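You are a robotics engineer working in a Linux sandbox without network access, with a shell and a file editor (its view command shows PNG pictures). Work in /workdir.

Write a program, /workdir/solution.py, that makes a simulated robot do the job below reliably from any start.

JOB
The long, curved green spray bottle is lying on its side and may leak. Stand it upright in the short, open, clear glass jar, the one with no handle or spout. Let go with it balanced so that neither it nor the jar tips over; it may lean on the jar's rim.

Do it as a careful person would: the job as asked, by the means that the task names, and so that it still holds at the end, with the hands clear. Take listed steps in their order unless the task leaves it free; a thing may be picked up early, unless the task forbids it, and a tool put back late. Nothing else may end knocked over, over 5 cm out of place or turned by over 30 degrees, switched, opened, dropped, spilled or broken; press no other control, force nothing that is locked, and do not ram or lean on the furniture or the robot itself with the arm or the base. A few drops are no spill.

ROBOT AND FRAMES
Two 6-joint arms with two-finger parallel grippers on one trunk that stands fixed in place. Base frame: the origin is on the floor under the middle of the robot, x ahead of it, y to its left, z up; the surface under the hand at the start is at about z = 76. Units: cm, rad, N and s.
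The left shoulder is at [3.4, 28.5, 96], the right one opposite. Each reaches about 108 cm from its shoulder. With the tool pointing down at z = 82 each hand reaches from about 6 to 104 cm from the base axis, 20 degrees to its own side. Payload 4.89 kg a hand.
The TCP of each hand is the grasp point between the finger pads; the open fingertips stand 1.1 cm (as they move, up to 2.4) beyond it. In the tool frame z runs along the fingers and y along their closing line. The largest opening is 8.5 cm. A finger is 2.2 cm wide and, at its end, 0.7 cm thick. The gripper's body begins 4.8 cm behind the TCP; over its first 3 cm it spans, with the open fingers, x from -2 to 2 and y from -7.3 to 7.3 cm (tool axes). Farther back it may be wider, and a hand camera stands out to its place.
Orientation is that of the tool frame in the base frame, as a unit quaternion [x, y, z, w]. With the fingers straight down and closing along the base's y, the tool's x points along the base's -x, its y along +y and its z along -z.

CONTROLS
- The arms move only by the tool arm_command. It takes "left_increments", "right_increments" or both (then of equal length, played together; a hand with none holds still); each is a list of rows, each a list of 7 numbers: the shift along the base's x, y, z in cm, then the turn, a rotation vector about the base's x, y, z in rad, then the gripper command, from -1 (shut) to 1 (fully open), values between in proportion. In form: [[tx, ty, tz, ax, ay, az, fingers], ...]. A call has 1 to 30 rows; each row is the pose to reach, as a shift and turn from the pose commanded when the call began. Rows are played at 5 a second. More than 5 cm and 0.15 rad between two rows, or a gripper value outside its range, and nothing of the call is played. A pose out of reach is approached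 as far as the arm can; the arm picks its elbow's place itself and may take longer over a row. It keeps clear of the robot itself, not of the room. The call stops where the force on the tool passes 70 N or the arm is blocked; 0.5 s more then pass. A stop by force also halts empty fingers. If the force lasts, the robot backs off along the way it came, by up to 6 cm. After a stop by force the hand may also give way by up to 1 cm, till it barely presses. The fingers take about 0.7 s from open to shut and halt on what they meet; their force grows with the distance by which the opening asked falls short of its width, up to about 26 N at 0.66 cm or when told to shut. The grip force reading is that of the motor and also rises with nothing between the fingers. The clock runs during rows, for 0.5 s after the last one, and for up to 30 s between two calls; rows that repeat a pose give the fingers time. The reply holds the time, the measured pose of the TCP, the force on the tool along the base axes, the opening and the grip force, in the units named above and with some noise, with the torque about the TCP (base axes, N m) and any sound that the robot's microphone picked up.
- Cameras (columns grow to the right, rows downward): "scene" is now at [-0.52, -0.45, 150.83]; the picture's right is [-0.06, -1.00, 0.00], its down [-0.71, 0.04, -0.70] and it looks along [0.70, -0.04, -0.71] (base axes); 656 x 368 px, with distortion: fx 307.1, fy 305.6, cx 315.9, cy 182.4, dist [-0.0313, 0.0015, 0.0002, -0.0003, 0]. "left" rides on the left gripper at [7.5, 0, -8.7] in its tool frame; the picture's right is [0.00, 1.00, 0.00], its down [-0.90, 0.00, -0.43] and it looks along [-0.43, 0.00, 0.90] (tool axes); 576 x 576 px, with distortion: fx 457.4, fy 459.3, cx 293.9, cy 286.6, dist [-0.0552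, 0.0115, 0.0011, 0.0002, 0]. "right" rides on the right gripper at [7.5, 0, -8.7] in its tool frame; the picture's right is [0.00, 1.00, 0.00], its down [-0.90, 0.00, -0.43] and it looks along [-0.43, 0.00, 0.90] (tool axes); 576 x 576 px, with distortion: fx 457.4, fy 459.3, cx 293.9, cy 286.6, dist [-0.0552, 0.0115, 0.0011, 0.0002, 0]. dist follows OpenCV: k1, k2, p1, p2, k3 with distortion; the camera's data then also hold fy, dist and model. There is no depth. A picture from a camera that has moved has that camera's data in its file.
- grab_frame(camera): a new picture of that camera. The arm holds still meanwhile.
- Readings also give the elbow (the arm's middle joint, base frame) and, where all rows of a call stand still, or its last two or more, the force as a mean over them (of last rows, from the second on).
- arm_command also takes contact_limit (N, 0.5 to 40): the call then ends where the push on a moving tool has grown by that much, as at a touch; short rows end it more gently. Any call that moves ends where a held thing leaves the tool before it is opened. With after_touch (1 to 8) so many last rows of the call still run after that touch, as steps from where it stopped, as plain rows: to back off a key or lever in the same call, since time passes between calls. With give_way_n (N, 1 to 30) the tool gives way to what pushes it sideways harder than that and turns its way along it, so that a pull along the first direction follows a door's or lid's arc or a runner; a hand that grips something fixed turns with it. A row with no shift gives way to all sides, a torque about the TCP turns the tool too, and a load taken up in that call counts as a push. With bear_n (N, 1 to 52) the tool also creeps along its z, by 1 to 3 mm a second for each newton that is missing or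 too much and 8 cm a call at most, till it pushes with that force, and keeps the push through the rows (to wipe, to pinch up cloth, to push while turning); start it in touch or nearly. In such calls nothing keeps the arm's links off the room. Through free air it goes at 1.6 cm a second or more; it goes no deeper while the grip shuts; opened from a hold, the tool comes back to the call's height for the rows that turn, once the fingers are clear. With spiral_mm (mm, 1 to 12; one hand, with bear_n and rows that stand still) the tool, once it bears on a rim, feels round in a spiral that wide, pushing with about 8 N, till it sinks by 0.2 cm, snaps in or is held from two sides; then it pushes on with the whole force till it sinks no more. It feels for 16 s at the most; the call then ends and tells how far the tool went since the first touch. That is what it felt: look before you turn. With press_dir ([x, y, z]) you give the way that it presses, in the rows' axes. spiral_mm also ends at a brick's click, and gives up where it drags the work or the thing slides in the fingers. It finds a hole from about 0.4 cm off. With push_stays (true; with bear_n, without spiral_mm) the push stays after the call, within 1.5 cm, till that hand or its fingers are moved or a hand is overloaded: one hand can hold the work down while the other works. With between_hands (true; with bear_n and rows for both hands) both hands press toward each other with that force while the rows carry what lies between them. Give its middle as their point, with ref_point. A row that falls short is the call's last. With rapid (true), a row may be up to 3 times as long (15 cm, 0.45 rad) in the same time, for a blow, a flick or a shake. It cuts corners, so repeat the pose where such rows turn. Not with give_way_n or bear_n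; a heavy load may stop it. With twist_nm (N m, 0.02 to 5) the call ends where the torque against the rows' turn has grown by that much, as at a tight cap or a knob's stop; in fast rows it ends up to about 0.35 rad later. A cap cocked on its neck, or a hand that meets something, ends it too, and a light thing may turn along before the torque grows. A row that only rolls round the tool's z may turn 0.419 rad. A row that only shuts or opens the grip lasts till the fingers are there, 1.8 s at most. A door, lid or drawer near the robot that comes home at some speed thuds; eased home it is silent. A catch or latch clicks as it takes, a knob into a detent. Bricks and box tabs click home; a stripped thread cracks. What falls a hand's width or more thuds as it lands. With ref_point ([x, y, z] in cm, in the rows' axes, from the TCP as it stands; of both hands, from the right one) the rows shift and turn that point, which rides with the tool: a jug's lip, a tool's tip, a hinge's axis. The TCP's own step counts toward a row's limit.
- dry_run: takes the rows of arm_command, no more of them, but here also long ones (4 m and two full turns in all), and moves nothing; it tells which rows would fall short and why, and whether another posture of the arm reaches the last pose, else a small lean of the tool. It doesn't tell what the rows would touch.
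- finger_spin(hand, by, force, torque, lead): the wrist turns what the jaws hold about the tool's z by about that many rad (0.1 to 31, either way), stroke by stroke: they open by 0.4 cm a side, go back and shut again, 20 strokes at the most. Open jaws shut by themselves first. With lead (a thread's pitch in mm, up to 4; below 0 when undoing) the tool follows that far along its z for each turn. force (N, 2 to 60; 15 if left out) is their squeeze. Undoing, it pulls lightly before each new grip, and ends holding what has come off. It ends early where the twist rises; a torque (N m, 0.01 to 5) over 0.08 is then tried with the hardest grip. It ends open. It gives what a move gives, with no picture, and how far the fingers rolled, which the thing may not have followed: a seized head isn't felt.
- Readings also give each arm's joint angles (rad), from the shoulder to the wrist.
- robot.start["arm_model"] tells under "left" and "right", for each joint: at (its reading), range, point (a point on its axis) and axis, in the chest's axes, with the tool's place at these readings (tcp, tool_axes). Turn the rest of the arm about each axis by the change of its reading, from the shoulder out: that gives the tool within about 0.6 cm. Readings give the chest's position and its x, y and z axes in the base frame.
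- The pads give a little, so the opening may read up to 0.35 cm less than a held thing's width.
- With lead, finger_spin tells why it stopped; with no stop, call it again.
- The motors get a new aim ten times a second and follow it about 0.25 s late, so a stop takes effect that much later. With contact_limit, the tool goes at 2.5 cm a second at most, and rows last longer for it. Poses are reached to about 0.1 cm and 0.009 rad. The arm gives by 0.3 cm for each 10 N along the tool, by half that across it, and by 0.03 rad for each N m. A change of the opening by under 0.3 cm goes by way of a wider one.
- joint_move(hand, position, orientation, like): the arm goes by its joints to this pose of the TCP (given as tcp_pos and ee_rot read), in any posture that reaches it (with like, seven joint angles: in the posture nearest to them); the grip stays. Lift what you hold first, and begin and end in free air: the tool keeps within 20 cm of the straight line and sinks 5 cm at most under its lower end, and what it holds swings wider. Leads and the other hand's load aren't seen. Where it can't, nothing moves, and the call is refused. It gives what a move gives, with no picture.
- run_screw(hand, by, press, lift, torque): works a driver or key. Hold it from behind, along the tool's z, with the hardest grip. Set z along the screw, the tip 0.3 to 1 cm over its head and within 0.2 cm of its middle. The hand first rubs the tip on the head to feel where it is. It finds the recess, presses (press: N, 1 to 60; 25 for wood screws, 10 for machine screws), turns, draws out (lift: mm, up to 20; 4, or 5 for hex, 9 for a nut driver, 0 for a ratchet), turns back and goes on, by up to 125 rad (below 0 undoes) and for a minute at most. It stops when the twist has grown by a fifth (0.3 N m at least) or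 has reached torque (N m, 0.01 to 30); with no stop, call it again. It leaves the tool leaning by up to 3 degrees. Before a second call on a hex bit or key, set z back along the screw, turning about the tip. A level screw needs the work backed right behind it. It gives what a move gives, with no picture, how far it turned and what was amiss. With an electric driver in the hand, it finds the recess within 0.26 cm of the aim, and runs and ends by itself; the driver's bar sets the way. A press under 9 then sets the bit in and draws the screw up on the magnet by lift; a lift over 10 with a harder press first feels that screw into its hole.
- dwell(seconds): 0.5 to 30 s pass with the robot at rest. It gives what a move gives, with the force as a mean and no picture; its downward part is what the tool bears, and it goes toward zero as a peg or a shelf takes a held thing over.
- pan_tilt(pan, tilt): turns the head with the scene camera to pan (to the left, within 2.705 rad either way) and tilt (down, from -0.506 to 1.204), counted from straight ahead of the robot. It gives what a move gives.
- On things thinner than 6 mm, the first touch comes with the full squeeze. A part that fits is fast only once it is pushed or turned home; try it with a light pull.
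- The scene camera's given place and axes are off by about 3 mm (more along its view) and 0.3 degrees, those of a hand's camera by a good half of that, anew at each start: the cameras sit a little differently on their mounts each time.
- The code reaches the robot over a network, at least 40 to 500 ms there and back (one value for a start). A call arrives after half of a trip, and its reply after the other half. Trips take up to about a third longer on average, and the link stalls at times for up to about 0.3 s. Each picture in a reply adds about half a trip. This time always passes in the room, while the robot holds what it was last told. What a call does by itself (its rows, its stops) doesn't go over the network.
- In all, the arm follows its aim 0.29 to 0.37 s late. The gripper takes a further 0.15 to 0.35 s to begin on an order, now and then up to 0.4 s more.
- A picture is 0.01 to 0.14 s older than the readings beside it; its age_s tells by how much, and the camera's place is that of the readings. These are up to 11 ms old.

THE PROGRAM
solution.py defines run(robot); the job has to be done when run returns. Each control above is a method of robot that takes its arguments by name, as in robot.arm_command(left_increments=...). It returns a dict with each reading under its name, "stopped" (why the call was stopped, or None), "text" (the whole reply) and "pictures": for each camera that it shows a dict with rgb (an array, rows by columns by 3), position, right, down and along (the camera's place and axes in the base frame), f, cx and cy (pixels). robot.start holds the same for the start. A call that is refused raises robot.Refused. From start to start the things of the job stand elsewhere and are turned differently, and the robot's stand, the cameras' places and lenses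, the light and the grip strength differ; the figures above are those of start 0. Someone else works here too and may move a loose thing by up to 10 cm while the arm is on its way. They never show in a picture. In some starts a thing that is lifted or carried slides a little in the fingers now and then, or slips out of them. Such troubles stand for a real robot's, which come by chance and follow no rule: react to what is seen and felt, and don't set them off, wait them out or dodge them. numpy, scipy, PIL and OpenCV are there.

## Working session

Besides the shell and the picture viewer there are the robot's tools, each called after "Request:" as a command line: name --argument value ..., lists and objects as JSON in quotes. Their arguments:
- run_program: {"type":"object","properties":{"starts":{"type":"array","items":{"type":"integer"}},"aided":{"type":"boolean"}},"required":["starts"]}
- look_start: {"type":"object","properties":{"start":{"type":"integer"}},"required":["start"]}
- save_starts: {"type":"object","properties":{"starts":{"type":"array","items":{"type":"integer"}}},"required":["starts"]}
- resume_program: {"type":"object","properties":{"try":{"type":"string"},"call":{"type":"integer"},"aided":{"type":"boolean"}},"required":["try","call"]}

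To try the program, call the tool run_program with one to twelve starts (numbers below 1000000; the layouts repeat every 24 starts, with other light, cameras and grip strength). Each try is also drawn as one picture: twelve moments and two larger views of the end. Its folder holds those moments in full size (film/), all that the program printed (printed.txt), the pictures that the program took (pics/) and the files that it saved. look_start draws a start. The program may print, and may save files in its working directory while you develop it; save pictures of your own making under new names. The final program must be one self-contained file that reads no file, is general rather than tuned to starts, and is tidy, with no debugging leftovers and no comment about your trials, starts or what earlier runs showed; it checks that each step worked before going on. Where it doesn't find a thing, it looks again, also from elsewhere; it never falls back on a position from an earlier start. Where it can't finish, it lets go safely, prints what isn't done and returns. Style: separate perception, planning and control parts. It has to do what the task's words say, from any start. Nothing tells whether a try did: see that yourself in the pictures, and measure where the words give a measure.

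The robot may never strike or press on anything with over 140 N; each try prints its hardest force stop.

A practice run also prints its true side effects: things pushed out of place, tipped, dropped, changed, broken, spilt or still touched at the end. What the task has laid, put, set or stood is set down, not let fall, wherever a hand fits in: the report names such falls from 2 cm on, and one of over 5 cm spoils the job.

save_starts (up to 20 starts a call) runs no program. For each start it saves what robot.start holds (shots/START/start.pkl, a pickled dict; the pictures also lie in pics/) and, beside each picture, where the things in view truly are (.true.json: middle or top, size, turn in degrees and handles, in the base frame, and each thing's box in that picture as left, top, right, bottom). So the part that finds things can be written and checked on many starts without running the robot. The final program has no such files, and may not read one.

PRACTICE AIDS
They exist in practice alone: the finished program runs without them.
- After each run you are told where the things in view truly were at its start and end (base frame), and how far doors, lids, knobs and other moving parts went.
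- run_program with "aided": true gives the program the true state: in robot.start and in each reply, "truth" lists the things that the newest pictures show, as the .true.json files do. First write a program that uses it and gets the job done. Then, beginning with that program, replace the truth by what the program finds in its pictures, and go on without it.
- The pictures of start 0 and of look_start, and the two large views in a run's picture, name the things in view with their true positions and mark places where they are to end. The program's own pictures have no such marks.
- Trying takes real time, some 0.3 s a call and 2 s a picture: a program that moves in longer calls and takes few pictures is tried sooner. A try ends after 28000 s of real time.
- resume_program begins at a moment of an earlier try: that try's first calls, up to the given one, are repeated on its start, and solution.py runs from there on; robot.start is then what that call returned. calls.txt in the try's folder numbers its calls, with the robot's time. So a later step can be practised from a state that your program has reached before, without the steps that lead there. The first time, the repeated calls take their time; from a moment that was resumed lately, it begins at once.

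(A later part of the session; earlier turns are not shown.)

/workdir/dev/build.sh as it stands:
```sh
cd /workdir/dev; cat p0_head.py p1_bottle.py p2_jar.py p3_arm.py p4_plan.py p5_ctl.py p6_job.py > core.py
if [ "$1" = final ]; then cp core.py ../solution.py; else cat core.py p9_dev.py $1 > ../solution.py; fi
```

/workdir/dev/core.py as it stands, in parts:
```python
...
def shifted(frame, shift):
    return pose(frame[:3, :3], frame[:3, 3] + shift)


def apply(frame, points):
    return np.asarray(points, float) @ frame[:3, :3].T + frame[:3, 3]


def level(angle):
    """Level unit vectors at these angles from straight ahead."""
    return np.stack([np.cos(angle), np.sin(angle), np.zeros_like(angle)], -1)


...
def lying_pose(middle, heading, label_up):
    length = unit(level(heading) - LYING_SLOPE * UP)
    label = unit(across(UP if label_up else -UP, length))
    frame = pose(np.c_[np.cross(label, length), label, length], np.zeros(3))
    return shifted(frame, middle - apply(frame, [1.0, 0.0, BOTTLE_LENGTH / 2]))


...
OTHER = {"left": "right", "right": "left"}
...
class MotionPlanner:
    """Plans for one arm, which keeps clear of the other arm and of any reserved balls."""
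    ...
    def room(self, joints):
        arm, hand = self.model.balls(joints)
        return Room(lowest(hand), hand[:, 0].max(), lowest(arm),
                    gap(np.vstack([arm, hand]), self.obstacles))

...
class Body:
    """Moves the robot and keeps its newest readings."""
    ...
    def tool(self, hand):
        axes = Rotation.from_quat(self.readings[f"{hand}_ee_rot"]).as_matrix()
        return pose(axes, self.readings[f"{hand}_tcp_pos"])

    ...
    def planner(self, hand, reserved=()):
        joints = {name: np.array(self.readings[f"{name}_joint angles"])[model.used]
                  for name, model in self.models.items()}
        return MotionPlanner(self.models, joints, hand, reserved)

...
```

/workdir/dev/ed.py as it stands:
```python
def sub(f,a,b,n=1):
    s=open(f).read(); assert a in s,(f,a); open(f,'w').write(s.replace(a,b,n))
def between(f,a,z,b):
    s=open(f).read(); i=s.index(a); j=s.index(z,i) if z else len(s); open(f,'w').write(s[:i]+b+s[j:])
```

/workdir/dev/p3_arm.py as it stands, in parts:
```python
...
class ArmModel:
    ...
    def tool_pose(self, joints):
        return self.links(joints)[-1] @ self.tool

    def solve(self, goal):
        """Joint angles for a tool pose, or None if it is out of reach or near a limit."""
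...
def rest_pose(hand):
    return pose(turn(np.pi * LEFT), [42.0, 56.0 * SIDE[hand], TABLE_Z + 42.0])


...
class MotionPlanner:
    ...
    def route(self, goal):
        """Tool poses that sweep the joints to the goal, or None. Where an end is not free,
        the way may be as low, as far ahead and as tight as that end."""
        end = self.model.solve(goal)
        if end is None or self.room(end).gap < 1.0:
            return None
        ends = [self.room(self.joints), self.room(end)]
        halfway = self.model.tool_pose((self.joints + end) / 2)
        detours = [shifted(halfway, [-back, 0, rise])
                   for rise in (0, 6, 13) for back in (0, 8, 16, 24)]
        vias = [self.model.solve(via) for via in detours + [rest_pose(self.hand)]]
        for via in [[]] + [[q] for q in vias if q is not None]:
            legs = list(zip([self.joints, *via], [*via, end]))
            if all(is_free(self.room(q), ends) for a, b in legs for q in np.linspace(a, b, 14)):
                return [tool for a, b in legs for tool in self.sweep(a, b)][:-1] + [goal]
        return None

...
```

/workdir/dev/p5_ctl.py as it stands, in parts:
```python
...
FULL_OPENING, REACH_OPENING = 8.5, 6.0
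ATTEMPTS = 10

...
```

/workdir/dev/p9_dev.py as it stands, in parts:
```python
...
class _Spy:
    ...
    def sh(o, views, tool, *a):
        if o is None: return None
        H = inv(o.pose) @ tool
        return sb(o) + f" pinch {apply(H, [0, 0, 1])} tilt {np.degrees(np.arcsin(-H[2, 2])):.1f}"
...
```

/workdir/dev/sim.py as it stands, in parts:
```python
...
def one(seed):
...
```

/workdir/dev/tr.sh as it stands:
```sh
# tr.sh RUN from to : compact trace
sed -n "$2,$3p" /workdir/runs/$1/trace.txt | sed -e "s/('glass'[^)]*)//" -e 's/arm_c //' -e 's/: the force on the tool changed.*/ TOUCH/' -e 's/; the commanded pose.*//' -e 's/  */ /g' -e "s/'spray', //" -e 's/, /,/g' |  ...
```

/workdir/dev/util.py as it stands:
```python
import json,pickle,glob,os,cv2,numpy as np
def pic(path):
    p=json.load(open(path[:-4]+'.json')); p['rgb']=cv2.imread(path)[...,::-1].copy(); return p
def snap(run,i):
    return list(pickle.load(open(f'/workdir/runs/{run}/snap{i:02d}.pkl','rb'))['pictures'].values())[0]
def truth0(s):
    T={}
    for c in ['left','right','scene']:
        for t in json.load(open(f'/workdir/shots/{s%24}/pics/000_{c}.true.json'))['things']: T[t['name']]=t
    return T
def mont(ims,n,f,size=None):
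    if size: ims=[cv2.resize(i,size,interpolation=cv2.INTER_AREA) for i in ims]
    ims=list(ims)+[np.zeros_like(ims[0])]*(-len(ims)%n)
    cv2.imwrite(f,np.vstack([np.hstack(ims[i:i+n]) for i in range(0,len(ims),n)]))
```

```bash
cd /workdir/dev; grep -n ">>>" ../runs/017_start9/trace.txt | cut -c1-90; sh tr.sh 017_start9 1 125 | grep -v "^ pic.*scene" | cut -c1-150
```

```text
25:>>> Setback: the right arm was stopped in row 9 (right hand): the held thing left the t
54:>>> Setback: the left arm was stopped in row 9 (left hand): the held thing left the too
83:>>> Setback: the jar cannot be reached with this hold
90:>>> Setback: the right arm has no clear way
93:>>> Setback: the jar was not found
96:>>> Setback: the jar was not found
99:>>> Setback: the jar was not found
102:>>> Setback: the jar was not found
105:>>> Setback: the jar was not found
108:>>> Setback: the jar was not found
109:>>> Not done: the bottle does not stand in the jar.
3.0 l 10 [76.91,16.72,115.57] F [-0.2,-0.3,-0.1] T [0.03,0.0,0.04] w 8.54 
 pic0 left [ 68.06 20.28 122.06] ([64.1,19.5,77.8],-68.0,3) 
5.9 r 10 [77.2,-17.21,115.39] F [-0.2,0.4,-0.7] T [-0.03,0.02,-0.02] w 8.51 
 pic1 right [ 68.09 -19.73 122.1 ] ([64.1,19.5,77.8],-68.0,3) 
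 find_rings [100.32 -4.16] 0.41 [92.8 -4.32] 0.09
 find_standing_bottle None
11.9 l 21 [41.97,55.91,118.08] F [-0.5,0.9,-0.8] T [0.06,-0.01,-0.06] w 8.54 
16.9 r 21 [41.81,-56.06,117.92] F [0.6,-0.1,0.2] T [-0.01,0.01,-0.01] w 8.51 
18.0 pan_t r 0 [41.8,-56.05,117.88] F [0.7,0.4,-1.1] T [-0.02,0.0,-0.01] w 8.51 
 find_lying_bottle c [64.96 19.86 77.8 ] z [-0.41 0.91 -0.04] foot [72.28 4.96 78.44] sup [0.9] ERR [0.86 0.36 0. ]
26.0 r 30 [67.49,7.89,103.59] F [0.8,1.0,0.1] T [-0.04,0.0,0.05] w 6.04 
28.4 r 8 [63.36,20.3,93.69] F [0.3,0.2,0.1] T [-0.01,-0.01,0.02] w 6.04 
 pic3 right [ 64.62 17.57 104.74] ([64.1,19.5,77.8],-68.0,3) 
 find_lying_bottle c [64.33 19.85 77.74] z [-0.38 0.92 -0.04] foot [71.16 4.72 78.44] sup [0.88] ERR [ 0.23 0.35 -0.06]
30.5 r 2 [63.0,20.43,87.65] F [-0.6,0.0,0.3] T [-0.01,0.03,-0.02] w 6.0 
 pic4 right [64.16 17.56 98.67] ([64.1,19.5,77.8],-68.0,3) 
 refind_lying_bottle c [64.33 19.77 77.74] z [-0.38 0.92 -0.04] foot [71.18 4.65 78.39] sup [0.94] ERR [ 0.23 0.27 -0.06]
32.2 r 2 [62.69,20.36,84.48] F [0.5,-1.2,-0.6] T [-0.02,0.01,-0.02] w 6.0 
35.3 r 12 [63.04,20.28,78.59] F [-1.0,0.1,0.6] T [0.01,0.0,-0.01] w 6.0 
 pic5 right [63.92 17.4 89.68] ([64.1,19.5,77.8],-68.0,3) 
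 refind_lying_bottle c [64.21 20.03 77.72] z [-0.38 0.92 -0.04] foot [71.05 4.91 78.38] sup [0.85] ERR [ 0.11 0.53 -0.08]
39.1 r 9 [63.05,20.29,78.64] F [-0.4,-0.4,-0.4] T [-0.02,0.04,-0.01] w 3.03 
41.5 r 9 [62.9,20.27,89.66] F [0.7,-1.4,-0.6] T [-0.04,0.0,-0.04] w 0.0 stopped in row 9 (right hand): the held thing left the tool
>>> Setback: the right arm was stopped in row 9 (right hand): the held thing left the tool
48.3 r 15 [62.88,20.31,89.66] F [-0.2,-0.6,-0.2] T [-0.03,-0.01,-0.03] w 8.48 
49.5 r 2 [62.59,20.9,90.81] F [-0.2,-0.3,1.0] T [-0.01,0.01,0.02] w 8.48 
50.5 r 1 [62.61,20.89,90.79] F [0.1,-0.2,-0.1] T [0.03,0.0,0.04] w 8.48 
57.3 r 30 [47.5,-37.65,115.22] F [-0.3,0.2,0.6] T [0.01,0.03,0.0] w 8.48 
59.7 r 8 [41.99,-56.0,117.96] F [-0.2,-0.2,0.8] T [-0.01,0.03,0.0] w 8.48 
64.9 l 22 [75.91,14.35,115.67] F [0.2,0.4,0.4] T [0.0,0.02,-0.04] w 8.54 
 pic6 left [ 68.13 19.86 122.18] ([63.0,20.4,77.8],-73.0,3) 
70.3 r 22 [75.97,-14.44,115.62] F [0.4,0.4,0.0] T [0.0,-0.01,0.03] w 8.48 
 pic7 right [ 68.04 -19.77 122.04] ([63.0,20.4,77.8],-73.0,3) 
 find_rings [100.64 -4.16] 0.41 [126.88 -29.28] 0.11
 find_standing_bottle None
76.5 l 22 [41.92,56.04,117.93] F [0.0,-0.4,0.0] T [-0.03,0.0,-0.04] w 8.54 
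81.7 r 22 [41.95,-56.18,118.07] F [0.1,-0.8,0.5] T [-0.01,-0.02,-0.01] w 8.48 
82.8 pan_t r 0 [41.96,-56.17,118.07] F [0.0,-0.8,0.6] T [0.03,0.0,-0.01] w 8.48 
 find_lying_bottle c [63.91 20.7 77.79] z [-0.33 0.94 -0.04] foot [69.92 5.23 78.45] sup [0.89] ERR [ 0.91 0.3 -0.01]
89.5 l 23 [62.56,21.33,104.51] F [-1.0,0.3,-0.8] T [0.04,0.03,0.01] w 6.02 
 pic9 left [ 63.27 18.19 115.65] ([63.0,20.4,77.8],-73.0,3) 
 find_lying_bottle c [63.2 20.44 77.8 ] z [-0.3 0.95 -0.04] foot [68.65 4.77 78.47] sup [0.89] ERR [ 0.2 0.04 -0. ]
92.4 l 6 [61.71,21.07,87.48] F [-0.5,-1.0,-0.7] T [0.03,-0.01,0.02] w 6.02 
 pic10 left [62.29 17.93 98.64] ([63.0,20.4,77.8],-73.0,3) 
 refind_lying_bottle c [63.24 20.34 77.8 ] z [-0.3 0.95 -0.04] foot [68.68 4.66 78.46] sup [0.92] ERR [ 0.24 -0.06 0. ]
93.8 l 1 [61.88,21.16,84.59] F [-0.1,0.9,0.0] T [0.03,0.0,-0.02] w 6.02 
97.1 l 13 [61.86,20.83,78.57] F [0.4,0.3,0.4] T [0.01,0.01,0.03] w 6.02 
 pic11 left [62.39 17.61 89.7 ] ([63.0,20.4,77.8],-73.0,3) 
 refind_lying_bottle c [63.16 20.44 77.8 ] z [-0.29 0.96 -0.04] foot [68.55 4.75 78.45] sup [0.89] ERR [0.16 0.04 0. ]
100.5 l 9 [61.85,20.84,78.61] F [-0.2,1.4,1.3] T [0.01,0.0,0.02] w 3.09 
102.8 l 9 [62.0,20.89,88.73] F [0.9,-0.1,0.2] T [-0.05,0.02,-0.01] w 0.02 stopped in row 9 (left hand): the held thing left the tool
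>>> Setback: the left arm was stopped in row 9 (left hand): the held thing left the tool
109.4 l 15 [61.97,20.87,88.71] F [-0.1,-0.1,-0.7] T [-0.01,0.02,-0.01] w 8.52 
111.8 l 8 [61.42,24.03,96.04] F [-0.3,-0.7,-0.1] T [0.01,-0.03,0.03] w 8.52 
114.0 l 7 [60.38,30.5,114.56] F [1.4,0.4,0.1] T [0.03,0.01,0.02] w 8.52 
119.2 l 22 [41.96,56.01,118.05] F [0.1,0.0,0.2] T [0.0,-0.04,0.01] w 8.52 
124.4 l 22 [75.73,14.65,115.57] F [0.6,0.2,0.2] T [-0.01,0.0,0.0] w 8.52 
 pic12 left [ 67.99 20.24 122.1 ] ([61.4,18.8,77.8],-71.0,3) 
129.8 r 22 [75.67,-14.41,115.56] F [-0.2,0.9,0.0] T [-0.01,-0.01,-0.01] w 8.48 
 pic13 right [ 67.7 -19.73 121.98] ([61.4,18.8,77.8],-71.0,3) 
 find_rings [100.64 -4.16] 0.42 [120. 11.52] 0.10
 find_standing_bottle None
135.9 l 22 [42.14,55.87,118.06] F [0.0,-0.4,-0.1] T [0.02,0.0,0.02] w 8.52 
141.1 r 22 [42.14,-56.04,118.21] F [-0.5,0.0,0.5] T [0.01,0.03,0.0] w 8.48 
142.2 pan_t r 0 [42.15,-56.04,118.2] F [0.1,-0.5,0.5] T [0.0,0.02,0.0] w 8.48 
 find_lying_bottle c [62.3 19.17 77.79] z [-0.36 0.93 -0.04] foot [68.79 3.89 78.47] sup [0.87] ERR [ 0.9 0.37 -0.01]
150.2 r 30 [64.41,10.43,101.07] F [-0.5,-0.4,-0.6] T [-0.03,0.03,-0.01] w 6.0 
152.5 r 7 [60.82,19.63,93.6] F [1.5,0.1,0.2] T [-0.01,0.02,0.01] w 6.0 
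 pic15 right [ 61.51 16.68 104.64] ([61.4,18.8,77.8],-71.0,3) 
 find_lying_bottle c [61.7 19.03 77.75] z [-0.34 0.94 -0.04] foot [67.85 3.62 78.45] sup [0.88] ERR [ 0.3 0.23 -0.05]
154.6 r 2 [60.36,19.6,87.49] F [0.2,-0.1,-1.3] T [-0.01,0.02,-0.02] w 6.0 
 pic16 right [60.96 16.63 98.5 ] ([61.4,18.8,77.8],-71.0,3) 
 refind_lying_bottle c [61.69 18.97 77.75] z [-0.34 0.94 -0.04] foot [67.85 3.55 78.42] sup [0.9] ERR [ 0.29 0.17 -0.05]
156.1 r 1 [60.25,19.8,84.45] F [-0.6,0.4,0.1] T [-0.03,-0.02,-0.02] w 6.0 
159.2 r 12 [60.3,19.45,78.61] F [1.1,0.5,0.0] T [0.02,-0.01,0.0] w 6.0 
 pic17 right [60.86 16.39 89.65] ([61.4,18.8,77.8],-71.0,3) 
 refind_lying_bottle c [61.55 19.4 77.74] z [-0.33 0.94 -0.04] foot [67.57 3.93 78.4 ] sup [0.86] ERR [ 0.15 0.6 -0.06]
162.6 r 9 [60.28,19.45,78.59] F [0.0,0.3,1.8] T [-0.05,0.05,0.02] w 3.06 
165.2 r 9 [60.32,19.67,91.63] F [0.0,-0.3,-0.6] T [0.05,0.01,-0.03] w 3.06 
>>> Setback: the jar cannot be reached with this hold
167.0 r 5 [60.36,19.58,98.96] F [-0.1,0.4,-1.0] T [0.08,0.03,0.01] w 3.06 
168.8 r 5 [60.19,19.35,91.74] F [-1.1,-0.4,-1.6] T [0.06,0.03,0.03] w 2.9 
175.6 r 30 [60.17,19.6,78.61] F [-0.6,-1.5,3.0] T [0.0,0.1,0.03] w 2.9 
180.4 r 15 [60.16,19.6,78.6] F [-0.4,0.0,0.0] T [0.01,0.02,-0.03] w 8.54 
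183.0 r 9 [59.51,22.73,85.85] F [-0.6,-0.5,-0.3] T [0.0,0.0,-0.01] w 8.54 
183.9 r 1 [59.53,22.7,85.85] F [0.2,-0.4,0.2] T [0.02,0.0,0.03] w 8.54 
>>> Setback: the right arm has no clear way
189.2 l 22 [75.77,14.49,115.7] F [0.4,-0.3,-0.3] T [0.03,0.0,0.02] w 8.52 
 pic18 left [ 67.94 20.05 122.18] ([61.5,18.4,77.8],-73.0,3) 
>>> Setback: the jar was not found
192.3 l 2 [75.77,14.43,115.51] F [0.3,-0.2,0.1] T [0.01,0.0,0.02] w 8.52 
 pic19 left [ 67.96 19.92 122.02] ([61.5,18.4,77.8],-73.0,3) 
>>> Setback: the jar was not found
195.3 l 2 [75.67,14.45,115.62] F [-0.8,0.5,0.4] T [0.01,0.0,0.01] w 8.52 
 pic20 left [ 67.95 20.06 122.14] ([61.5,18.4,77.8],-73.0,3) 
>>> Setback: the jar was not found
198.5 l 2 [75.67,14.44,115.62] F [-0.1,-0.6,-0.9] T [-0.01,-0.02,0.0] w 8.52 
 pic21 left [ 67.9 19.97 122.16] ([61.5,18.4,77.8],-73.0,3) 
>>> Setback: the jar was not found
201.6 l 2 [75.87,14.45,115.59] F [0.8,0.5,0.2] T [0.02,-0.02,-0.01] w 8.52 
 pic22 left [ 68.06 20.01 122.12] ([61.5,18.4,77.8],-73.0,3) 
>>> Setback: the jar was not found
204.7 l 2 [75.87,14.55,115.62] F [-0.6,0.9,-0.6] T [-0.01,0.04,-0.03] w 8.52 
 pic23 left [ 68.12 20.14 122.07] ([61.5,18.4,77.8],-73.0,3) 
>>> Setback: the jar was not found
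>>> Not done: the bottle does not stand in the jar.
```

View /workdir/runs/017_start9/film.png

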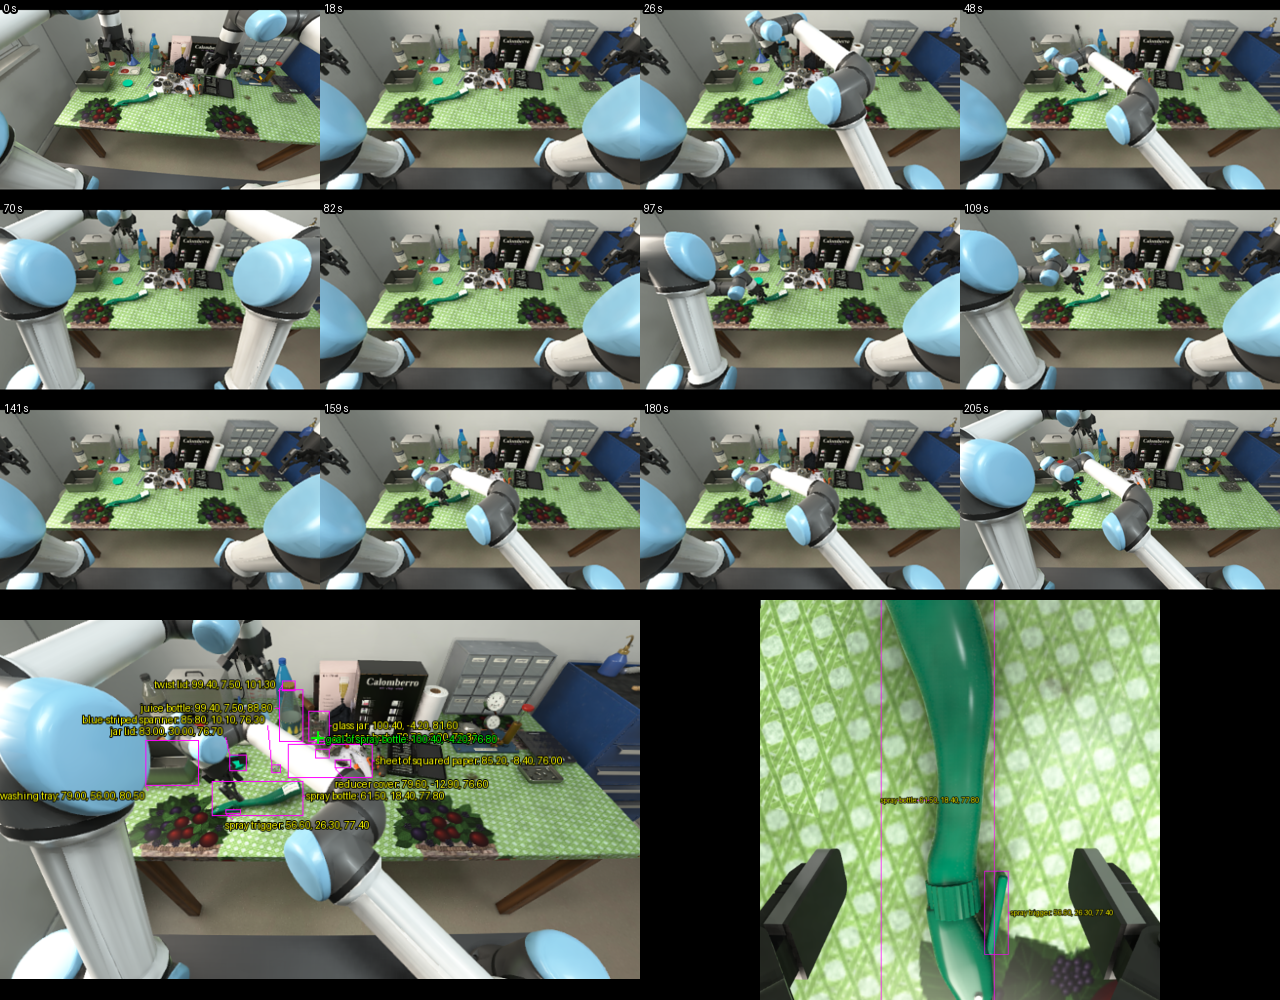

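```bash
cd /workdir/dev && cat sim.py; nproc
```

```text
import core,sys,collections
from core import *
from util import *
from multiprocessing import Pool
np.set_printoptions(precision=1,suppress=True,linewidth=170); cv2.setNumThreads(1)
SH,O=pickle.load(open('scene.pkl','rb'))
BOX={'blender':((112,-38,90.5),(12.9,26,29)),'pink':((125.4,-19.7,87.7),(12.5,19,23.5)),'valve':((95.7,-13.5,79.3),(9.2,14.3,6.6)),'tray':((84,51,80.5),(17,22,9)),'reducer':((84.7,-8.8,78.3),(15.5,10.9,4.5)),'bath':((128,48,87),(17,26,22)),'roll':((112,-58,88),(12,12,24)),'bag':((111,-19,81),(10,10,11))}
CYL={'juice':((104.4,2.5),4.45,92),'juicetop':((104.4,2.5),2.6,102),'water':((125.2,6.4),4,103),'degreaser':((113,62),4.5,102)}
def clear(B,sh):
    P=B[:,:3]-[*sh,0]; o={}
    for n,(c,s) in BOX.items(): o[n]=np.min(norm(np.maximum(np.abs(P-c)-np.array(s)/2,0),axis=1)-B[:,3])
    for n,(c,r,t) in CYL.items(): o[n]=np.min(np.hypot(np.maximum(norm(P[:,:2]-c,axis=1)-r,0),np.maximum(P[:,2]-t,0))-B[:,3])
    return o
class Fake:
    class Refused(Exception): pass
    def __init__(s,n,bottle,jar,slip):
        s.start=pickle.load(open(f'../shots/{n}/start.pkl','rb')); s.r={k:v for k,v in s.start.items() if k!='pictures'}; s.m={h:ArmModel(s.start,h) for h in HANDS}
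        s.sh=SH[n]; s.bottle=s.b0=bottle; s.jar=jar; s.hold=None; s.min=collections.defaultdict(lambda:(99,0)); s.slip=slip; s.k=0; s.used=''
        for h in HANDS: s.put(h,s.tool(h))
    def tool(s,h): return pose(Rotation.from_quat(s.r[h+'_ee_rot']).as_matrix(),s.r[h+'_tcp_pos'])
    def q(s,h): return np.array(s.r[h+'_joint angles'])[s.m[h].used]
    def note(s,k,v):
        if v<s.min[k][0]: s.min[k]=(round(v,1),round(s.r['time']))
    def put(s,h,T):
        q=s.m[h].solve(T); s.r[h+'_ee_rot']=Rotation.from_matrix(T[:3,:3]).as_quat(); s.r[h+'_tcp_pos']=T[:3,3]
        if q is None: s.note('noik',-1); return
        s.note('jump',3+10*(.6-np.abs(q-s.q(h)).max()))
        j=np.zeros(7); j[s.m[h].used]=q; s.r[h+'_joint angles']=j; arm,hand=s.m[h].balls(q); oth=np.vstack(s.m[OTHER[h]].balls(s.q(OTHER[h])))
        for n,v in clear(np.vstack([arm,hand]),s.sh).items(): s.note(h[0]+'-'+n,v)
        s.note('arms',gap(np.vstack([arm,hand]),oth))
        hs=np.arange(2,32,2.)
        if s.hold is not None and s.hand==h: s.bottle=T@s.hold
        B=np.c_[apply(s.bottle,spine(hs)),girth(hs)]
        if s.hold is not None and s.hand==h:
            for n,v in clear(B,s.sh).items(): s.note('b-'+n,v)
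            s.note('b-own',gap(B,arm)); s.note('b-other',gap(B,oth)); s.note('b-torso',np.min(norm(B[:,:2],axis=1)-B[:,3])-14)
        else: s.note('arm-b',gap(B,arm if getattr(s,'hand',h)==h or s.hold is None else np.vstack([arm,hand])))
    def arm_command(s,contact_limit=None,**k):
        (key,rows),=k.items(); h=key.split('_')[0]; T0=s.tool(h); s.r=dict(s.r); s.r['stopped']=None; prev=np.zeros(6)
        for r in rows:
            r=np.array(r); assert norm(r[:3]-prev[:3])<=5 and norm(turn_between(turn(prev[3:6]),turn(r[3:6])))<=.15,'row'; prev=r
            s.put(h,pose(turn(r[3:6])@T0[:3,:3],T0[:3,3]+r[:3])); s.r['time']+=.2; w=(r[6]+1)/2*8.5
            if w<3.05 and s.r[h+'_gripper_width']>3.05: s.hold=inv(s.tool(h))@s.bottle; s.hand=h; s.used+=h[0]
            if w>3.1 and s.hold is not None and h==s.hand: s.hold=None
            s.r[h+'_gripper_width']=3 if s.hold is not None and h==s.hand else w
            if s.hold is not None and h==s.hand:
                s.k+=1
                if s.k==s.slip: s.hold=None; s.bottle=s.b0; s.r[h+'_gripper_width']=0; s.r['stopped']='slip'; break
                if contact_limit and s.bottle[2,2]>.8 and s.bottle[2,3]<76.8: s.r['stopped']='touch'; break
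        s.r['time']+=.7; return s.r
    def pan_tilt(s,**k): return s.r
    dwell=pan_tilt
def one(seed):
    g=np.random.default_rng(seed); n=seed%24; T=truth0(n); c=np.array(T['spray bottle']['centre']); yaw=T['spray bottle']['yaw']+180; up=True; slip=-1
    if seed>=24:
        while True:
            c2=c+g.uniform(3,12)*level(g.uniform(0,7)); y2=yaw+g.uniform(-45,45); e=c2[0]-SH[n][0]+np.array([-16,16])*np.cos(rad(y2))
            if e.max()<82 and c2[0]-SH[n][0]>45: break
        c,yaw,up=c2,y2,g.random()<.7
        if g.random()<.5: slip=g.integers(3,110)
    jar=np.r_[T['glass jar']['centre'][:2],87.3]; F=Fake(n,lying_pose(c,rad(yaw),up),jar,slip); out=[]
    core.Body.look=lambda s,c:1
    core.find_rings=lambda v,a,r,k=2:[Ring(jar,.4)]+[Ring(jar+9,.1)]*(k-1)
    core.find_lying_bottle=core.refind_lying_bottle=core.find_held_bottle=lambda *a:Sighting(F.bottle,[1,1])
    core.find_standing_bottle=lambda *a:Sighting(F.bottle,[1]) if stands_in(F.bottle,jar) else None
    core.print=lambda s:out.append(f"{F.r['time']:.0f}:{s}")
    try: run(F)
    except AssertionError as e: out.append(f'ASSERT {e}')
    out=[o for o in out if 'slip' not in o and 'Done' not in o]; bad={k:(float(v[0]),v[1]) for k,v in F.min.items() if v[0]<(1.5 if k in('r-juice','b-valve') else 2.5) and k!='b-bag'}
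    if out or bad: print(seed,n,c[:2],round(yaw)%360,F.used,slip,out[:3],bad,flush=True)
    return F.used[:1]
if __name__=='__main__':
    with Pool(2) as P: print(collections.Counter(P.map(one,eval(sys.argv[1]),1)))
2
```

```bash
cd /workdir/dev && python - <<'E'
from ed import *
sub('p3_arm.py',"""        halfway = self.model.tool_pose((self.joints + end) / 2)
        detours = [shifted(halfway, [-back, 0, rise])
                   for rise in (0, 6, 13) for back in (0, 8, 16, 24)]
        vias = [self.model.solve(via) for via in detours + [rest_pose(self.hand)]]
""","""        detours = [shifted(self.model.tool_pose(joints), [-back, 0, rise])
                   for joints in ((self.joints + end) / 2, self.joints, end)
                   for rise in (0, 6, 13, 22) for back in (0, 8, 16, 24)]
        vias = map(self.model.solve, detours + [rest_pose(self.hand)])
""")
sub('p5_ctl.py',"ATTEMPTS = 10","ATTEMPTS = 20")
sub('sim.py',"if s.k==s.slip: s.hold=None; s.bottle=s.b0;","if s.k==s.slip: s.hold=None; s.bottle=s.bounce(); ")
sub('sim.py',"    def pan_tilt(s,**k)","""    def bounce(s):
        g=s.g
        if g.random()<.6: s.slip=s.k+g.integers(3,60)
        c=apply(s.bottle,[1,0,16.3])
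        for r in range(1000):
            c2=np.r_[c[:2],77.8]+g.uniform(0,8+r*.1)*level(g.uniform(0,7)); y2=np.arctan2(s.bottle[1,2],s.bottle[0,2])+g.uniform(-.6,.6); e=c2[0]-s.sh[0]+np.array([-16,16])*np.cos(y2)
            if e.max()<82 and c2[0]-s.sh[0]>45: break
        return lying_pose(c2,y2,g.random()<.7)
    def pan_tilt(s,**k)""")
sub('sim.py',"out=[]\n","out=[]; F.g=g\n")
sub('sim.py',"if g.random()<.5: slip=g.integers(3,110)","if g.random()<.8: slip=g.integers(3,g.choice([14,40,110]))")
E
sh build.sh; time timeout 560 python sim.py "range(24,200)"
```

```text
25 1 [56.6 16.2] 132 rr 10 [] {'r-juice': (1.0, 127)}
24 0 [55.7  7.4] 2 rr 24 [] {'r-juice': (1.0, 122)}
29 5 [37.6 12. ] 210 rrr 5 ["33:Setback: the fingers missed the bottle's neck", "91:Setback: the fingers missed the bottle's neck"] {'r-juicetop': (1.8, 189)}
31 7 [67.6 -3.4] 304 rrr 7 ["30:Setback: the fingers missed the bottle's neck"] {'r-reducer': (-1.8, 26), 'r-juice': (1.0, 172), 'b-reducer': (-1.6, 134)}
32 8 [40.1 16.4] 260 rr 38 [] {'r-juice': (1.0, 122), 'b-reducer': (-0.6, 87)}
33 9 [59.4 14.3] 149 rr 6 ["32:Setback: the fingers missed the bottle's neck"] {}
34 10 [59.5 -5. ] 76 rr 11 [] {'r-juice': (1.0, 118)}
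35 11 [46.4 21.2] 299 rrr 3 ["31:Setback: the fingers missed the bottle's neck"] {}
36 12 [50.4 10.3] 337 rrr 21 [] {'r-reducer': (2.3, 139), 'r-juice': (1.0, 176), 'b-reducer': (-1.2, 140)}
37 13 [48.9 19.8] 192 rr 51 [] {'r-reducer': (2.4, 95), 'r-juice': (1.0, 130), 'b-reducer': (-1.4, 96)}
40 16 [50.1  5.1] 119 rrr 13 ["83:Setback: the fingers missed the bottle's neck"] {}
39 15 [ 50.3 -11.2] 94 rrrr 32 [] {'r-reducer': (-1.8, 192), 'b-reducer': (-1.1, 193)}
41 17 [64.3  4.6] 246 rr 6 ["30:Setback: the fingers missed the bottle's neck"] {'r-reducer': (0.4, 78), 'r-juice': (1.0, 118), 'b-reducer': (0.6, 77)}
43 19 [ 60.5 -15. ] 15 rr 27 [] {'r-reducer': (2.1, 83), 'b-reducer': (-1.5, 84)}
44 20 [47.7  4.9] 292 rrr 94 [] {'r-blender': (2.1, 204), 'r-reducer': (2.0, 158), 'b-reducer': (-1.2, 160)}
46 22 [66.6 -7.8] 66 r -1 [] {'r-reducer': (0.3, 28), 'b-reducer': (-1.3, 29)}
49 1 [48.9 10.9] 148 rr 3 ["31:Setback: the fingers missed the bottle's neck"] {'r-juice': (1.0, 122)}
50 2 [45.6 21.9] 12 rrr 7 ["33:Setback: the fingers missed the bottle's neck"] {}
48 0 [58.1  0. ] 356 rrrrrr 95 [] {'r-reducer': (-0.0, 164), 'r-juice': (1.0, 362), 'b-reducer': (-2.4, 112)}
51 3 [38.1 -6.6] 78 rr 26 [] {'r-juice': (1.0, 117)}
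52 4 [ 37.4 -17.1] 143 rr 5 ["31:Setback: the fingers missed the bottle's neck"] {}
55 7 [ 68.  -10.5] 263 rr 30 [] {'r-reducer': (2.3, 29), 'b-reducer': (-0.0, 29)}
56 8 [52.5 20.9] 314 rr 5 ["32:Setback: the fingers missed the bottle's neck"] {}
60 12 [60.5  9.8] 262 r -1 [] {'r-juice': (1.0, 70)}
59 11 [59.7 17.6] 226 rrr 4 ["31:Setback: the fingers missed the bottle's neck"] {'b-reducer': (1.0, 142)}
61 13 [53.8 24.2] 246 rr 109 [] {'r-reducer': (-1.8, 117), 'b-reducer': (-1.7, 119)}
62 14 [52.1 -0.3] 146 rrrr 37 [] {'r-reducer': (-1.8, 215), 'r-juice': (1.0, 258), 'b-reducer': (-2.0, 217)}
63 15 [62.7 -1.8] 100 rrrrrrr 9 [] {'r-reducer': (1.0, 79), 'r-juice': (1.2, 399), 'b-reducer': (-1.6, 358)}
64 16 [54.4 13. ] 42 rrrrrrr 19 [] {'r-reducer': (-0.4, 252), 'b-reducer': (0.0, 142)}
67 19 [ 56.2 -12.5] 59 rrr 49 [] {'r-reducer': (-1.8, 133), 'b-reducer': (-2.0, 135)}
68 20 [55.6 -1.6] 316 r -1 [] {'r-blender': (2.1, 69), 'r-reducer': (2.4, 26)}
66 18 [ 49.  -29.6] 65 rrrrrrr 93 [] {'r-reducer': (-1.2, 105), 'b-reducer': (-2.4, 107)}
69 21 [43.3 19.2] 152 rrr 90 [] {'r-reducer': (-1.8, 110), 'r-juice': (1.0, 211), 'b-reducer': (-1.6, 112)}
70 22 [ 59.2 -19.5] 70 rrrrrrr 19 ["136:Setback: the fingers missed the bottle's neck"] {'r-reducer': (-1.8, 313), 'b-reducer': (-2.0, 315)}
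72 0 [62.6  1.7] 338 rr 13 [] {'b-reducer': (0.5, 29)}
71 23 [44.2 16. ] 286 rrrrrrr 3 ["31:Setback: the fingers missed the bottle's neck"] {'r-reducer': (-1.5, 309), 'r-juice': (1.0, 422), 'b-reducer': (-2.4, 380)}
73 1 [48.3 22.5] 137 rr 4 ["33:Setback: the fingers missed the bottle's neck"] {'arms': (2.2, 40)}
74 2 [36.9  4.9] 15 rrr 22 [] {'r-reducer': (0.2, 157)}
77 5 [33.2  6.8] 185 rr 17 [] {'arms': (2.3, 44), 'r-juicetop': (1.8, 132)}
78 6 [61.5 -8.3] 250 rrr 24 [] {'r-juice': (1.0, 171), 'b-reducer': (-1.8, 129)}
76 4 [48.1 -9.2] 117 rrrrrr 6 ["31:Setback: the fingers missed the bottle's neck"] {'r-reducer': (-1.4, 256), 'b-reducer': (-2.4, 327)}
79 7 [60.4 -6.6] 254 rr 14 [] {'b-reducer': (1.7, 81)}
80 8 [52.5 21. ] 229 rr 11 [] {'r-juice': (1.0, 132)}
81 9 [55.6 19.8] 112 rrr 13 ["89:Setback: the fingers missed the bottle's neck"] {}
82 10 [67.9 -8. ] 74 rrrrrrrr 103 ["113:Setback: the fingers missed the bottle's neck"] {'r-reducer': (-1.8, 110), 'b-reducer': (-1.6, 215)}
84 12 [51.2 16.8] 282 rrrrrr 7 ["31:Setback: the fingers missed the bottle's neck", "82:Setback: the fingers missed the bottle's neck"] {}
88 16 [49.8  9.9] 96 rrr 7 ["31:Setback: the fingers missed the bottle's neck"] {'b-reducer': (1.5, 139)}
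89 17 [59.6  1.7] 281 rr 12 [] {'r-reducer': (0.7, 26)}
87 15 [ 62.1 -12.5] 98 rrrrrrr 5 ["29:Setback: the fingers missed the bottle's neck"] {'r-reducer': (-0.0, 304), 'b-reducer': (-1.6, 359)}
90 18 [ 47.9 -24.7] 105 rr 7 ["29:Setback: the fingers missed the bottle's neck"] {}
93 21 [40.9 16.2] 115 rr 9 [] {'r-juice': (1.0, 123)}
92 20 [56.   5.2] 287 rrr 94 [] {'r-blender': (2.1, 210), 'r-reducer': (0.9, 169), 'b-reducer': (-2.4, 112)}
95 23 [56.5 19.7] 238 rrrrr 8 [] {'b-reducer': (0.2, 207)}
97 1 [43.2 17.2] 160 rrrrrrrrr 30 ["153:Setback: the fingers missed the bottle's neck", "204:Setback: the fingers missed the bottle's neck"] {'r-reducer': (-1.7, 438), 'r-juice': (1.0, 531), 'b-reducer': (-2.3, 377)}
98 2 [51.2 13.4] 345 rrr 34 [] {'r-reducer': (-0.4, 143)}
99 3 [ 39.2 -21.7] 101 rrrrrrrrrrr 9 [] {'r-reducer': (-1.8, 426), 'r-juice': (1.0, 626), 'b-reducer': (-2.0, 428)}
100 4 [ 42.6 -13.4] 110 r -1 [] {'r-juice': (1.0, 69)}
101 5 [31.5 20.1] 234 rr 37 [] {'r-juicetop': (1.8, 136)}
96 0 [65.3 -3.1] 359 rr 10 ['118:Setback: no hand reaches both bottle and jar', '139:Setback: no hand reaches both bottle and jar', '159:Setback: no hand reaches both bottle and jar'] {'r-reducer': (2.3, 28), 'b-reducer': (-1.6, 27)}
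103 7 [57.7 -2.7] 259 r -1 [] {'r-juice': (1.0, 69)}
105 9 [71.  24.8] 76 ll 5 ["28:Setback: the fingers missed the bottle's neck"] {}
106 10 [67.9 -1.2] 65 r -1 [] {'r-reducer': (-1.7, 29), 'b-reducer': (-1.2, 30)}
107 11 [43.7 19.8] 260 rrrrr 5 ["31:Setback: the fingers missed the bottle's neck"] {'r-reducer': (-1.0, 262), 'b-reducer': (-2.4, 206)}
108 12 [51.7 -1.6] 268 rrrrr 11 ["186:Setback: the fingers missed the bottle's neck"] {'r-reducer': (2.3, 189), 'b-reducer': (1.1, 185)}
109 13 [57.  26.1] 254 rr 5 ["33:Setback: the fingers missed the bottle's neck", '89:Setback: the right arm has no clear way', '89:Setback: the right arm has no clear way'] {}
110 14 [37.6  2.2] 140 rrrr 12 [] {'arms': (0.4, 39), 'r-juice': (1.0, 230)}
115 19 [ 47.6 -25.9] 62 rr 4 ["27:Setback: the fingers missed the bottle's neck"] {}
114 18 [ 52.7 -10.4] 97 rrrrrrr 26 [] {'r-reducer': (-1.3, 316), 'b-reducer': (-2.4, 315)}
116 20 [53.2  0.2] 341 rrr 9 [] {'r-blender': (2.1, 195), 'b-reducer': (-2.4, 151)}
117 21 [55.2 33.2] 128 ll 6 ["30:Setback: the fingers missed the bottle's neck"] {'l-juice': (1.0, 120)}
118 22 [ 67.9 -10.4] 66 rr 3 ["28:Setback: the fingers missed the bottle's neck"] {'r-reducer': (1.8, 26), 'b-reducer': (-1.6, 27)}
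119 23 [53.4  8.2] 292 rrrrrr 3 ["29:Setback: the fingers missed the bottle's neck", "128:Setback: the fingers missed the bottle's neck", "179:Setback: the fingers missed the bottle's neck"] {}
123 3 [ 52.9 -12.8] 75 rr 33 [] {'r-reducer': (1.9, 82), 'b-reducer': (-0.9, 83)}
121 1 [47.9 23.8] 187 rrrrr 87 [] {'r-reducer': (-1.8, 111), 'r-juice': (1.0, 335), 'b-reducer': (-2.4, 186)}
124 4 [ 46.8 -22.2] 143 rrrrr 103 [] {'r-reducer': (-1.8, 188), 'b-reducer': (-2.4, 117)}
126 6 [57.7 -8.2] 209 rr 4 ["31:Setback: the fingers missed the bottle's neck"] {'r-juice': (1.0, 128), 'b-reducer': (-1.1, 30)}
127 7 [58.1 -5. ] 270 rr 24 [] {'r-juice': (1.0, 123)}
128 8 [48.6 23.3] 279 r -1 [] {'r-juice': (1.0, 71)}
125 5 [30.7 10.1] 198 r 11 ['73:Setback: the right arm has no clear way', '104:Setback: the right arm has no clear way', '136:Setback: the right arm has no clear way'] {}
129 9 [55.1 26.2] 150 rrrrr 38 [] {'r-reducer': (1.9, 260), 'b-reducer': (-1.6, 262)}
130 10 [62.5 -0.8] 82 rrr 51 [] {'r-reducer': (-1.8, 160), 'b-reducer': (-1.2, 164)}
131 11 [48.1 13.9] 263 rr 108 [] {'b-reducer': (-0.7, 112)}
132 12 [57.4  4.7] 275 rr 84 [] {'b-reducer': (-2.4, 108)}
133 13 [45.6 22. ] 207 r -1 [] {'r-juice': (1.0, 78)}
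135 15 [53.4  0.6] 163 rr 9 [] {'b-reducer': (0.3, 87)}
138 18 [ 53.3 -24.2] 108 r -1 [] {'r-juice': (1.0, 68)}
140 20 [45.5 -7.5] 319 rrrrrr 23 [] {'r-blender': (2.1, 379), 'r-reducer': (1.0, 260), 'b-reducer': (-2.4, 335)}
141 21 [57.7 29.7] 74 lrrrrrr 67 [] {'r-reducer': (-0.7, 208), 'r-juice': (1.0, 411), 'b-reducer': (2.0, 206)}
142 22 [ 59.3 -11.3] 99 rrrrr 36 ["85:Setback: the fingers missed the bottle's neck"] {'r-reducer': (-1.8, 256), 'b-reducer': (-2.3, 258)}
144 0 [59.6  9. ] 317 r -1 [] {'r-juice': (1.0, 67)}
143 23 [54.4 22.3] 264 rrrrrrr 12 [] {'b-reducer': (0.2, 363)}
148 4 [40.1 -4.4] 111 rr 13 [] {'r-juice': (1.0, 123)}
147 3 [ 52.6 -24.8] 112 rrrr 33 [] {'r-reducer': (2.1, 136), 'b-reducer': (-1.2, 138)}
149 5 [39.8 17. ] 183 rrr 10 [] {'arms': (0.9, 42), 'r-reducer': (-1.8, 146), 'b-reducer': (-1.0, 150)}
152 8 [41.8 24.6] 230 rr 87 [] {'r-reducer': (0.8, 113), 'r-juice': (1.0, 152)}
151 7 [51.7 -4.2] 307 rrrr 8 [] {'r-reducer': (-0.2, 193), 'b-reducer': (-2.4, 196)}
153 9 [55.1 12.4] 77 rrr 104 [] {'r-reducer': (0.7, 116), 'b-reducer': (-1.6, 115)}
156 12 [58.9  8.8] 266 rr 30 [] {'r-juice': (1.0, 125)}
157 13 [54.9 27.8] 221 rrrrr 36 ["96:Setback: the fingers missed the bottle's neck"] {'r-reducer': (2.2, 264), 'r-juice': (1.0, 300), 'b-reducer': (-1.6, 263)}
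158 14 [55.8 -1.6] 130 rrrr 13 [] {'r-reducer': (-1.4, 211), 'b-reducer': (-1.2, 142)}
155 11 [57.6 19. ] 248 rrrrrrrrrrrrrr 29 [] {'r-reducer': (-1.8, 220), 'r-juice': (1.0, 862), 'b-reducer': (-2.4, 409)}
161 17 [57.   1.3] 236 rr 9 [] {'r-juice': (1.0, 122)}
160 16 [44.4  7.9] 66 rrrrrr 16 ["140:Setback: the fingers missed the bottle's neck"] {'b-reducer': (-2.4, 323)}
162 18 [ 47.3 -14.8] 116 rrrrrr 66 [] {'r-reducer': (-1.8, 101), 'b-reducer': (-1.6, 103)}
163 19 [ 62.1 -15.8] 64 rrrr 8 ["77:Setback: the fingers missed the bottle's neck", "126:Setback: the fingers missed the bottle's neck"] {'r-reducer': (1.0, 75), 'b-reducer': (1.6, 76)}
165 21 [45.8 17.9] 143 r -1 [] {'r-juice': (1.0, 72)}
164 20 [45.8  3.1] 288 rrrrr 106 ["169:Setback: the fingers missed the bottle's neck"] {'r-blender': (2.1, 313), 'r-reducer': (-1.8, 112), 'b-reducer': (-2.3, 270)}
167 23 [48.  14.8] 270 rrrrrr 43 [] {'r-reducer': (-1.8, 208), 'b-reducer': (-1.3, 338)}
169 1 [56.5 10.3] 154 rr 5 ["32:Setback: the fingers missed the bottle's neck"] {'r-juice': (1.0, 124), 'b-reducer': (0.6, 31)}
172 4 [ 44.2 -14.3] 109 rrr 7 ["30:Setback: the fingers missed the bottle's neck"] {'r-juice': (1.0, 163)}
173 5 [37.5 12. ] 188 rr 9 [] {'arms': (1.7, 41), 'r-juice': (1.4, 130), 'r-juicetop': (2.1, 125)}
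174 6 [ 64.9 -14.1] 286 rr 60 [] {'r-reducer': (-0.2, 98), 'b-reducer': (-2.4, 100)}
175 7 [ 50.8 -12.7] 250 rr 14 [] {'r-juice': (1.0, 122)}
176 8 [48.7 29.4] 310 r -1 [] {'r-juice': (1.0, 71)}
178 10 [65.8 -1.4] 54 rl 66 [] {'l-reducer': (2.3, 101), 'r-reducer': (-1.2, 26), 'b-reducer': (-0.6, 28)}
180 12 [54.4  0.5] 307 rrr 59 [] {'r-reducer': (-1.8, 99), 'b-reducer': (-1.7, 101)}
168 0 [66.6  7.1] 24  6 ['14:Setback: no hand reaches both bottle and jar', '35:Setback: no hand reaches both bottle and jar', '55:Setback: no hand reaches both bottle and jar'] {}
182 14 [45.2 10.7] 119 rrr 6 ["30:Setback: the fingers missed the bottle's neck"] {}
183 15 [58.8 -9.6] 149 rrr 6 ["32:Setback: the fingers missed the bottle's neck"] {}
184 16 [46.9 12. ] 113 r -1 [] {'r-juice': (1.0, 70)}
185 17 [50.4  5.2] 247 rrr 22 [] {'r-juice': (1.2, 185)}
186 18 [ 45.4 -26. ] 137 rrrr 105 [] {'r-reducer': (-1.8, 113), 'b-reducer': (-1.3, 115)}
188 20 [49.9 -2.8] 330 rr 49 [] {'r-blender': (2.1, 142), 'r-reducer': (-1.3, 97), 'b-reducer': (-1.2, 101)}
189 21 [54.4 29.6] 115 lrl 5 ["30:Setback: the fingers missed the bottle's neck"] {}
191 23 [57.5 11. ] 227 rrr 28 [] {'r-reducer': (1.1, 144)}
193 1 [50.8 23.6] 176 rrrrrr 23 [] {'r-reducer': (1.7, 331)}
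195 3 [ 47.2 -14.4] 126 rrr 4 ["29:Setback: the fingers missed the bottle's neck"] {'r-reducer': (2.4, 136), 'b-reducer': (-1.2, 137)}
196 4 [47.7 -7.1] 57 rr 6 ["30:Setback: the fingers missed the bottle's neck"] {}
197 5 [48.9  5.3] 235 rr 35 [] {'r-reducer': (-0.1, 82), 'r-juicetop': (1.8, 120), 'b-reducer': (1.6, 84)}
198 6 [ 60.5 -14.9] 284 rr 31 [] {'r-juice': (1.0, 118)}
199 7 [ 53.6 -16.6] 250 rrr 109 [] {'b-reducer': (-2.0, 164)}
Counter({'r': 170, 'l': 5, '': 1})
real	3m30.697s
user	6m56.383s
sys	0m0.272s
```

```bash
cd /workdir/dev && python - <<'E'
from ed import *
sub('sim.py',"if 'slip' not in o and 'Done' not in o]","if 'slip' not in o and 'Done' not in o and 'missed' not in o]")
sub('sim.py',"if v[0]<(1.5 if k in('r-juice','b-valve') else 2.5) and k!='b-bag'}","if v[0]<0.8 and k!='b-bag' and 'reducer' not in k}")
E
cat > dbg.py <<'E'
import sim,core,sys,traceback
from core import *
r0=MotionPlanner.route
f0=Body.travel
n=[0]
def travel(s,hand,goal):
    try: f0(s,hand,goal)
    except Setback as e:
        if 'clear' in str(e) and n[0]<2:
            n[0]+=1; p=s.planner(hand); q=p.model.solve(goal)
            print([f.name for f in traceback.extract_stack()[-5:-1]],hand,s.tool(hand)[:3,3],s.tool(hand)[:3,2],'->',goal[:3,3],goal[:3,2],p.joints,q,np.array(p.room(p.joints)),q is not None and np.array(p.room(q)),'other',s.tool(OTHER[hand])[:3,3])
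        raise
Body.travel=travel
for k in sys.argv[1:]: n[0]=0; sim.one(int(k))
E
python dbg.py 109 125
```

```text
['succeeds', 'attempt', 'turn_upright', 'swivel_to'] right [61.3 27.8 91.9] [-0.1  0.5 -0.9] -> [61.3 27.8 99. ] [-0.  0. -1.] [0.6 0.9 1.  2.1 1.1 2.1] None [90.5 65.9 89.5 26.7] False other [ 42.  56. 118.]
['attempt', 'free_hand', 'lay_back', 'swivel_to'] right [61.3 27.8 91.9] [-0.1  0.5 -0.9] -> [61.3 27.8 99. ] [-0.  0. -1.] [0.6 0.9 1.  2.1 1.1 2.1] None [90.5 65.9 89.5 26.7] False other [ 42.  56. 118.]
109 13 [57.  26.1] 254 rr 5 ['89:Setback: the right arm has no clear way', '89:Setback: the right arm has no clear way', '89:Setback: the right arm has no clear way'] {}
['succeeds', 'attempt', 'pick_up', 'reach_bottle'] right [ 42. -56. 118.] [ 0.  0. -1.] -> [ 24.8  15.1 104.9] [ 0.5 -0.1 -0.9] [-0.7 -0.3  1.7  1.4  1.6 -0.7] [ 1.2  0.3  1.6  1.9  2.1 -1.6] [116.7  46.3  89.5  31.7] [103.5  26.3  89.5  -4.3] other [ 42.  56. 118.]
['succeeds', 'attempt', 'pick_up', 'reach_bottle'] right [ 42. -56. 118.] [ 0.  0. -1.] -> [ 24.8  15.1 104.9] [ 0.5 -0.1 -0.9] [-0.7 -0.3  1.7  1.4  1.6 -0.7] [ 1.2  0.3  1.6  1.9  2.1 -1.6] [116.7  46.3  89.5  31.7] [103.5  26.3  89.5  -4.3] other [ 42.  56. 118.]
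125 5 [30.7 10.1] 198 r 11 ['73:Setback: the right arm has no clear way', '104:Setback: the right arm has no clear way', '136:Setback: the right arm has no clear way'] {}
```

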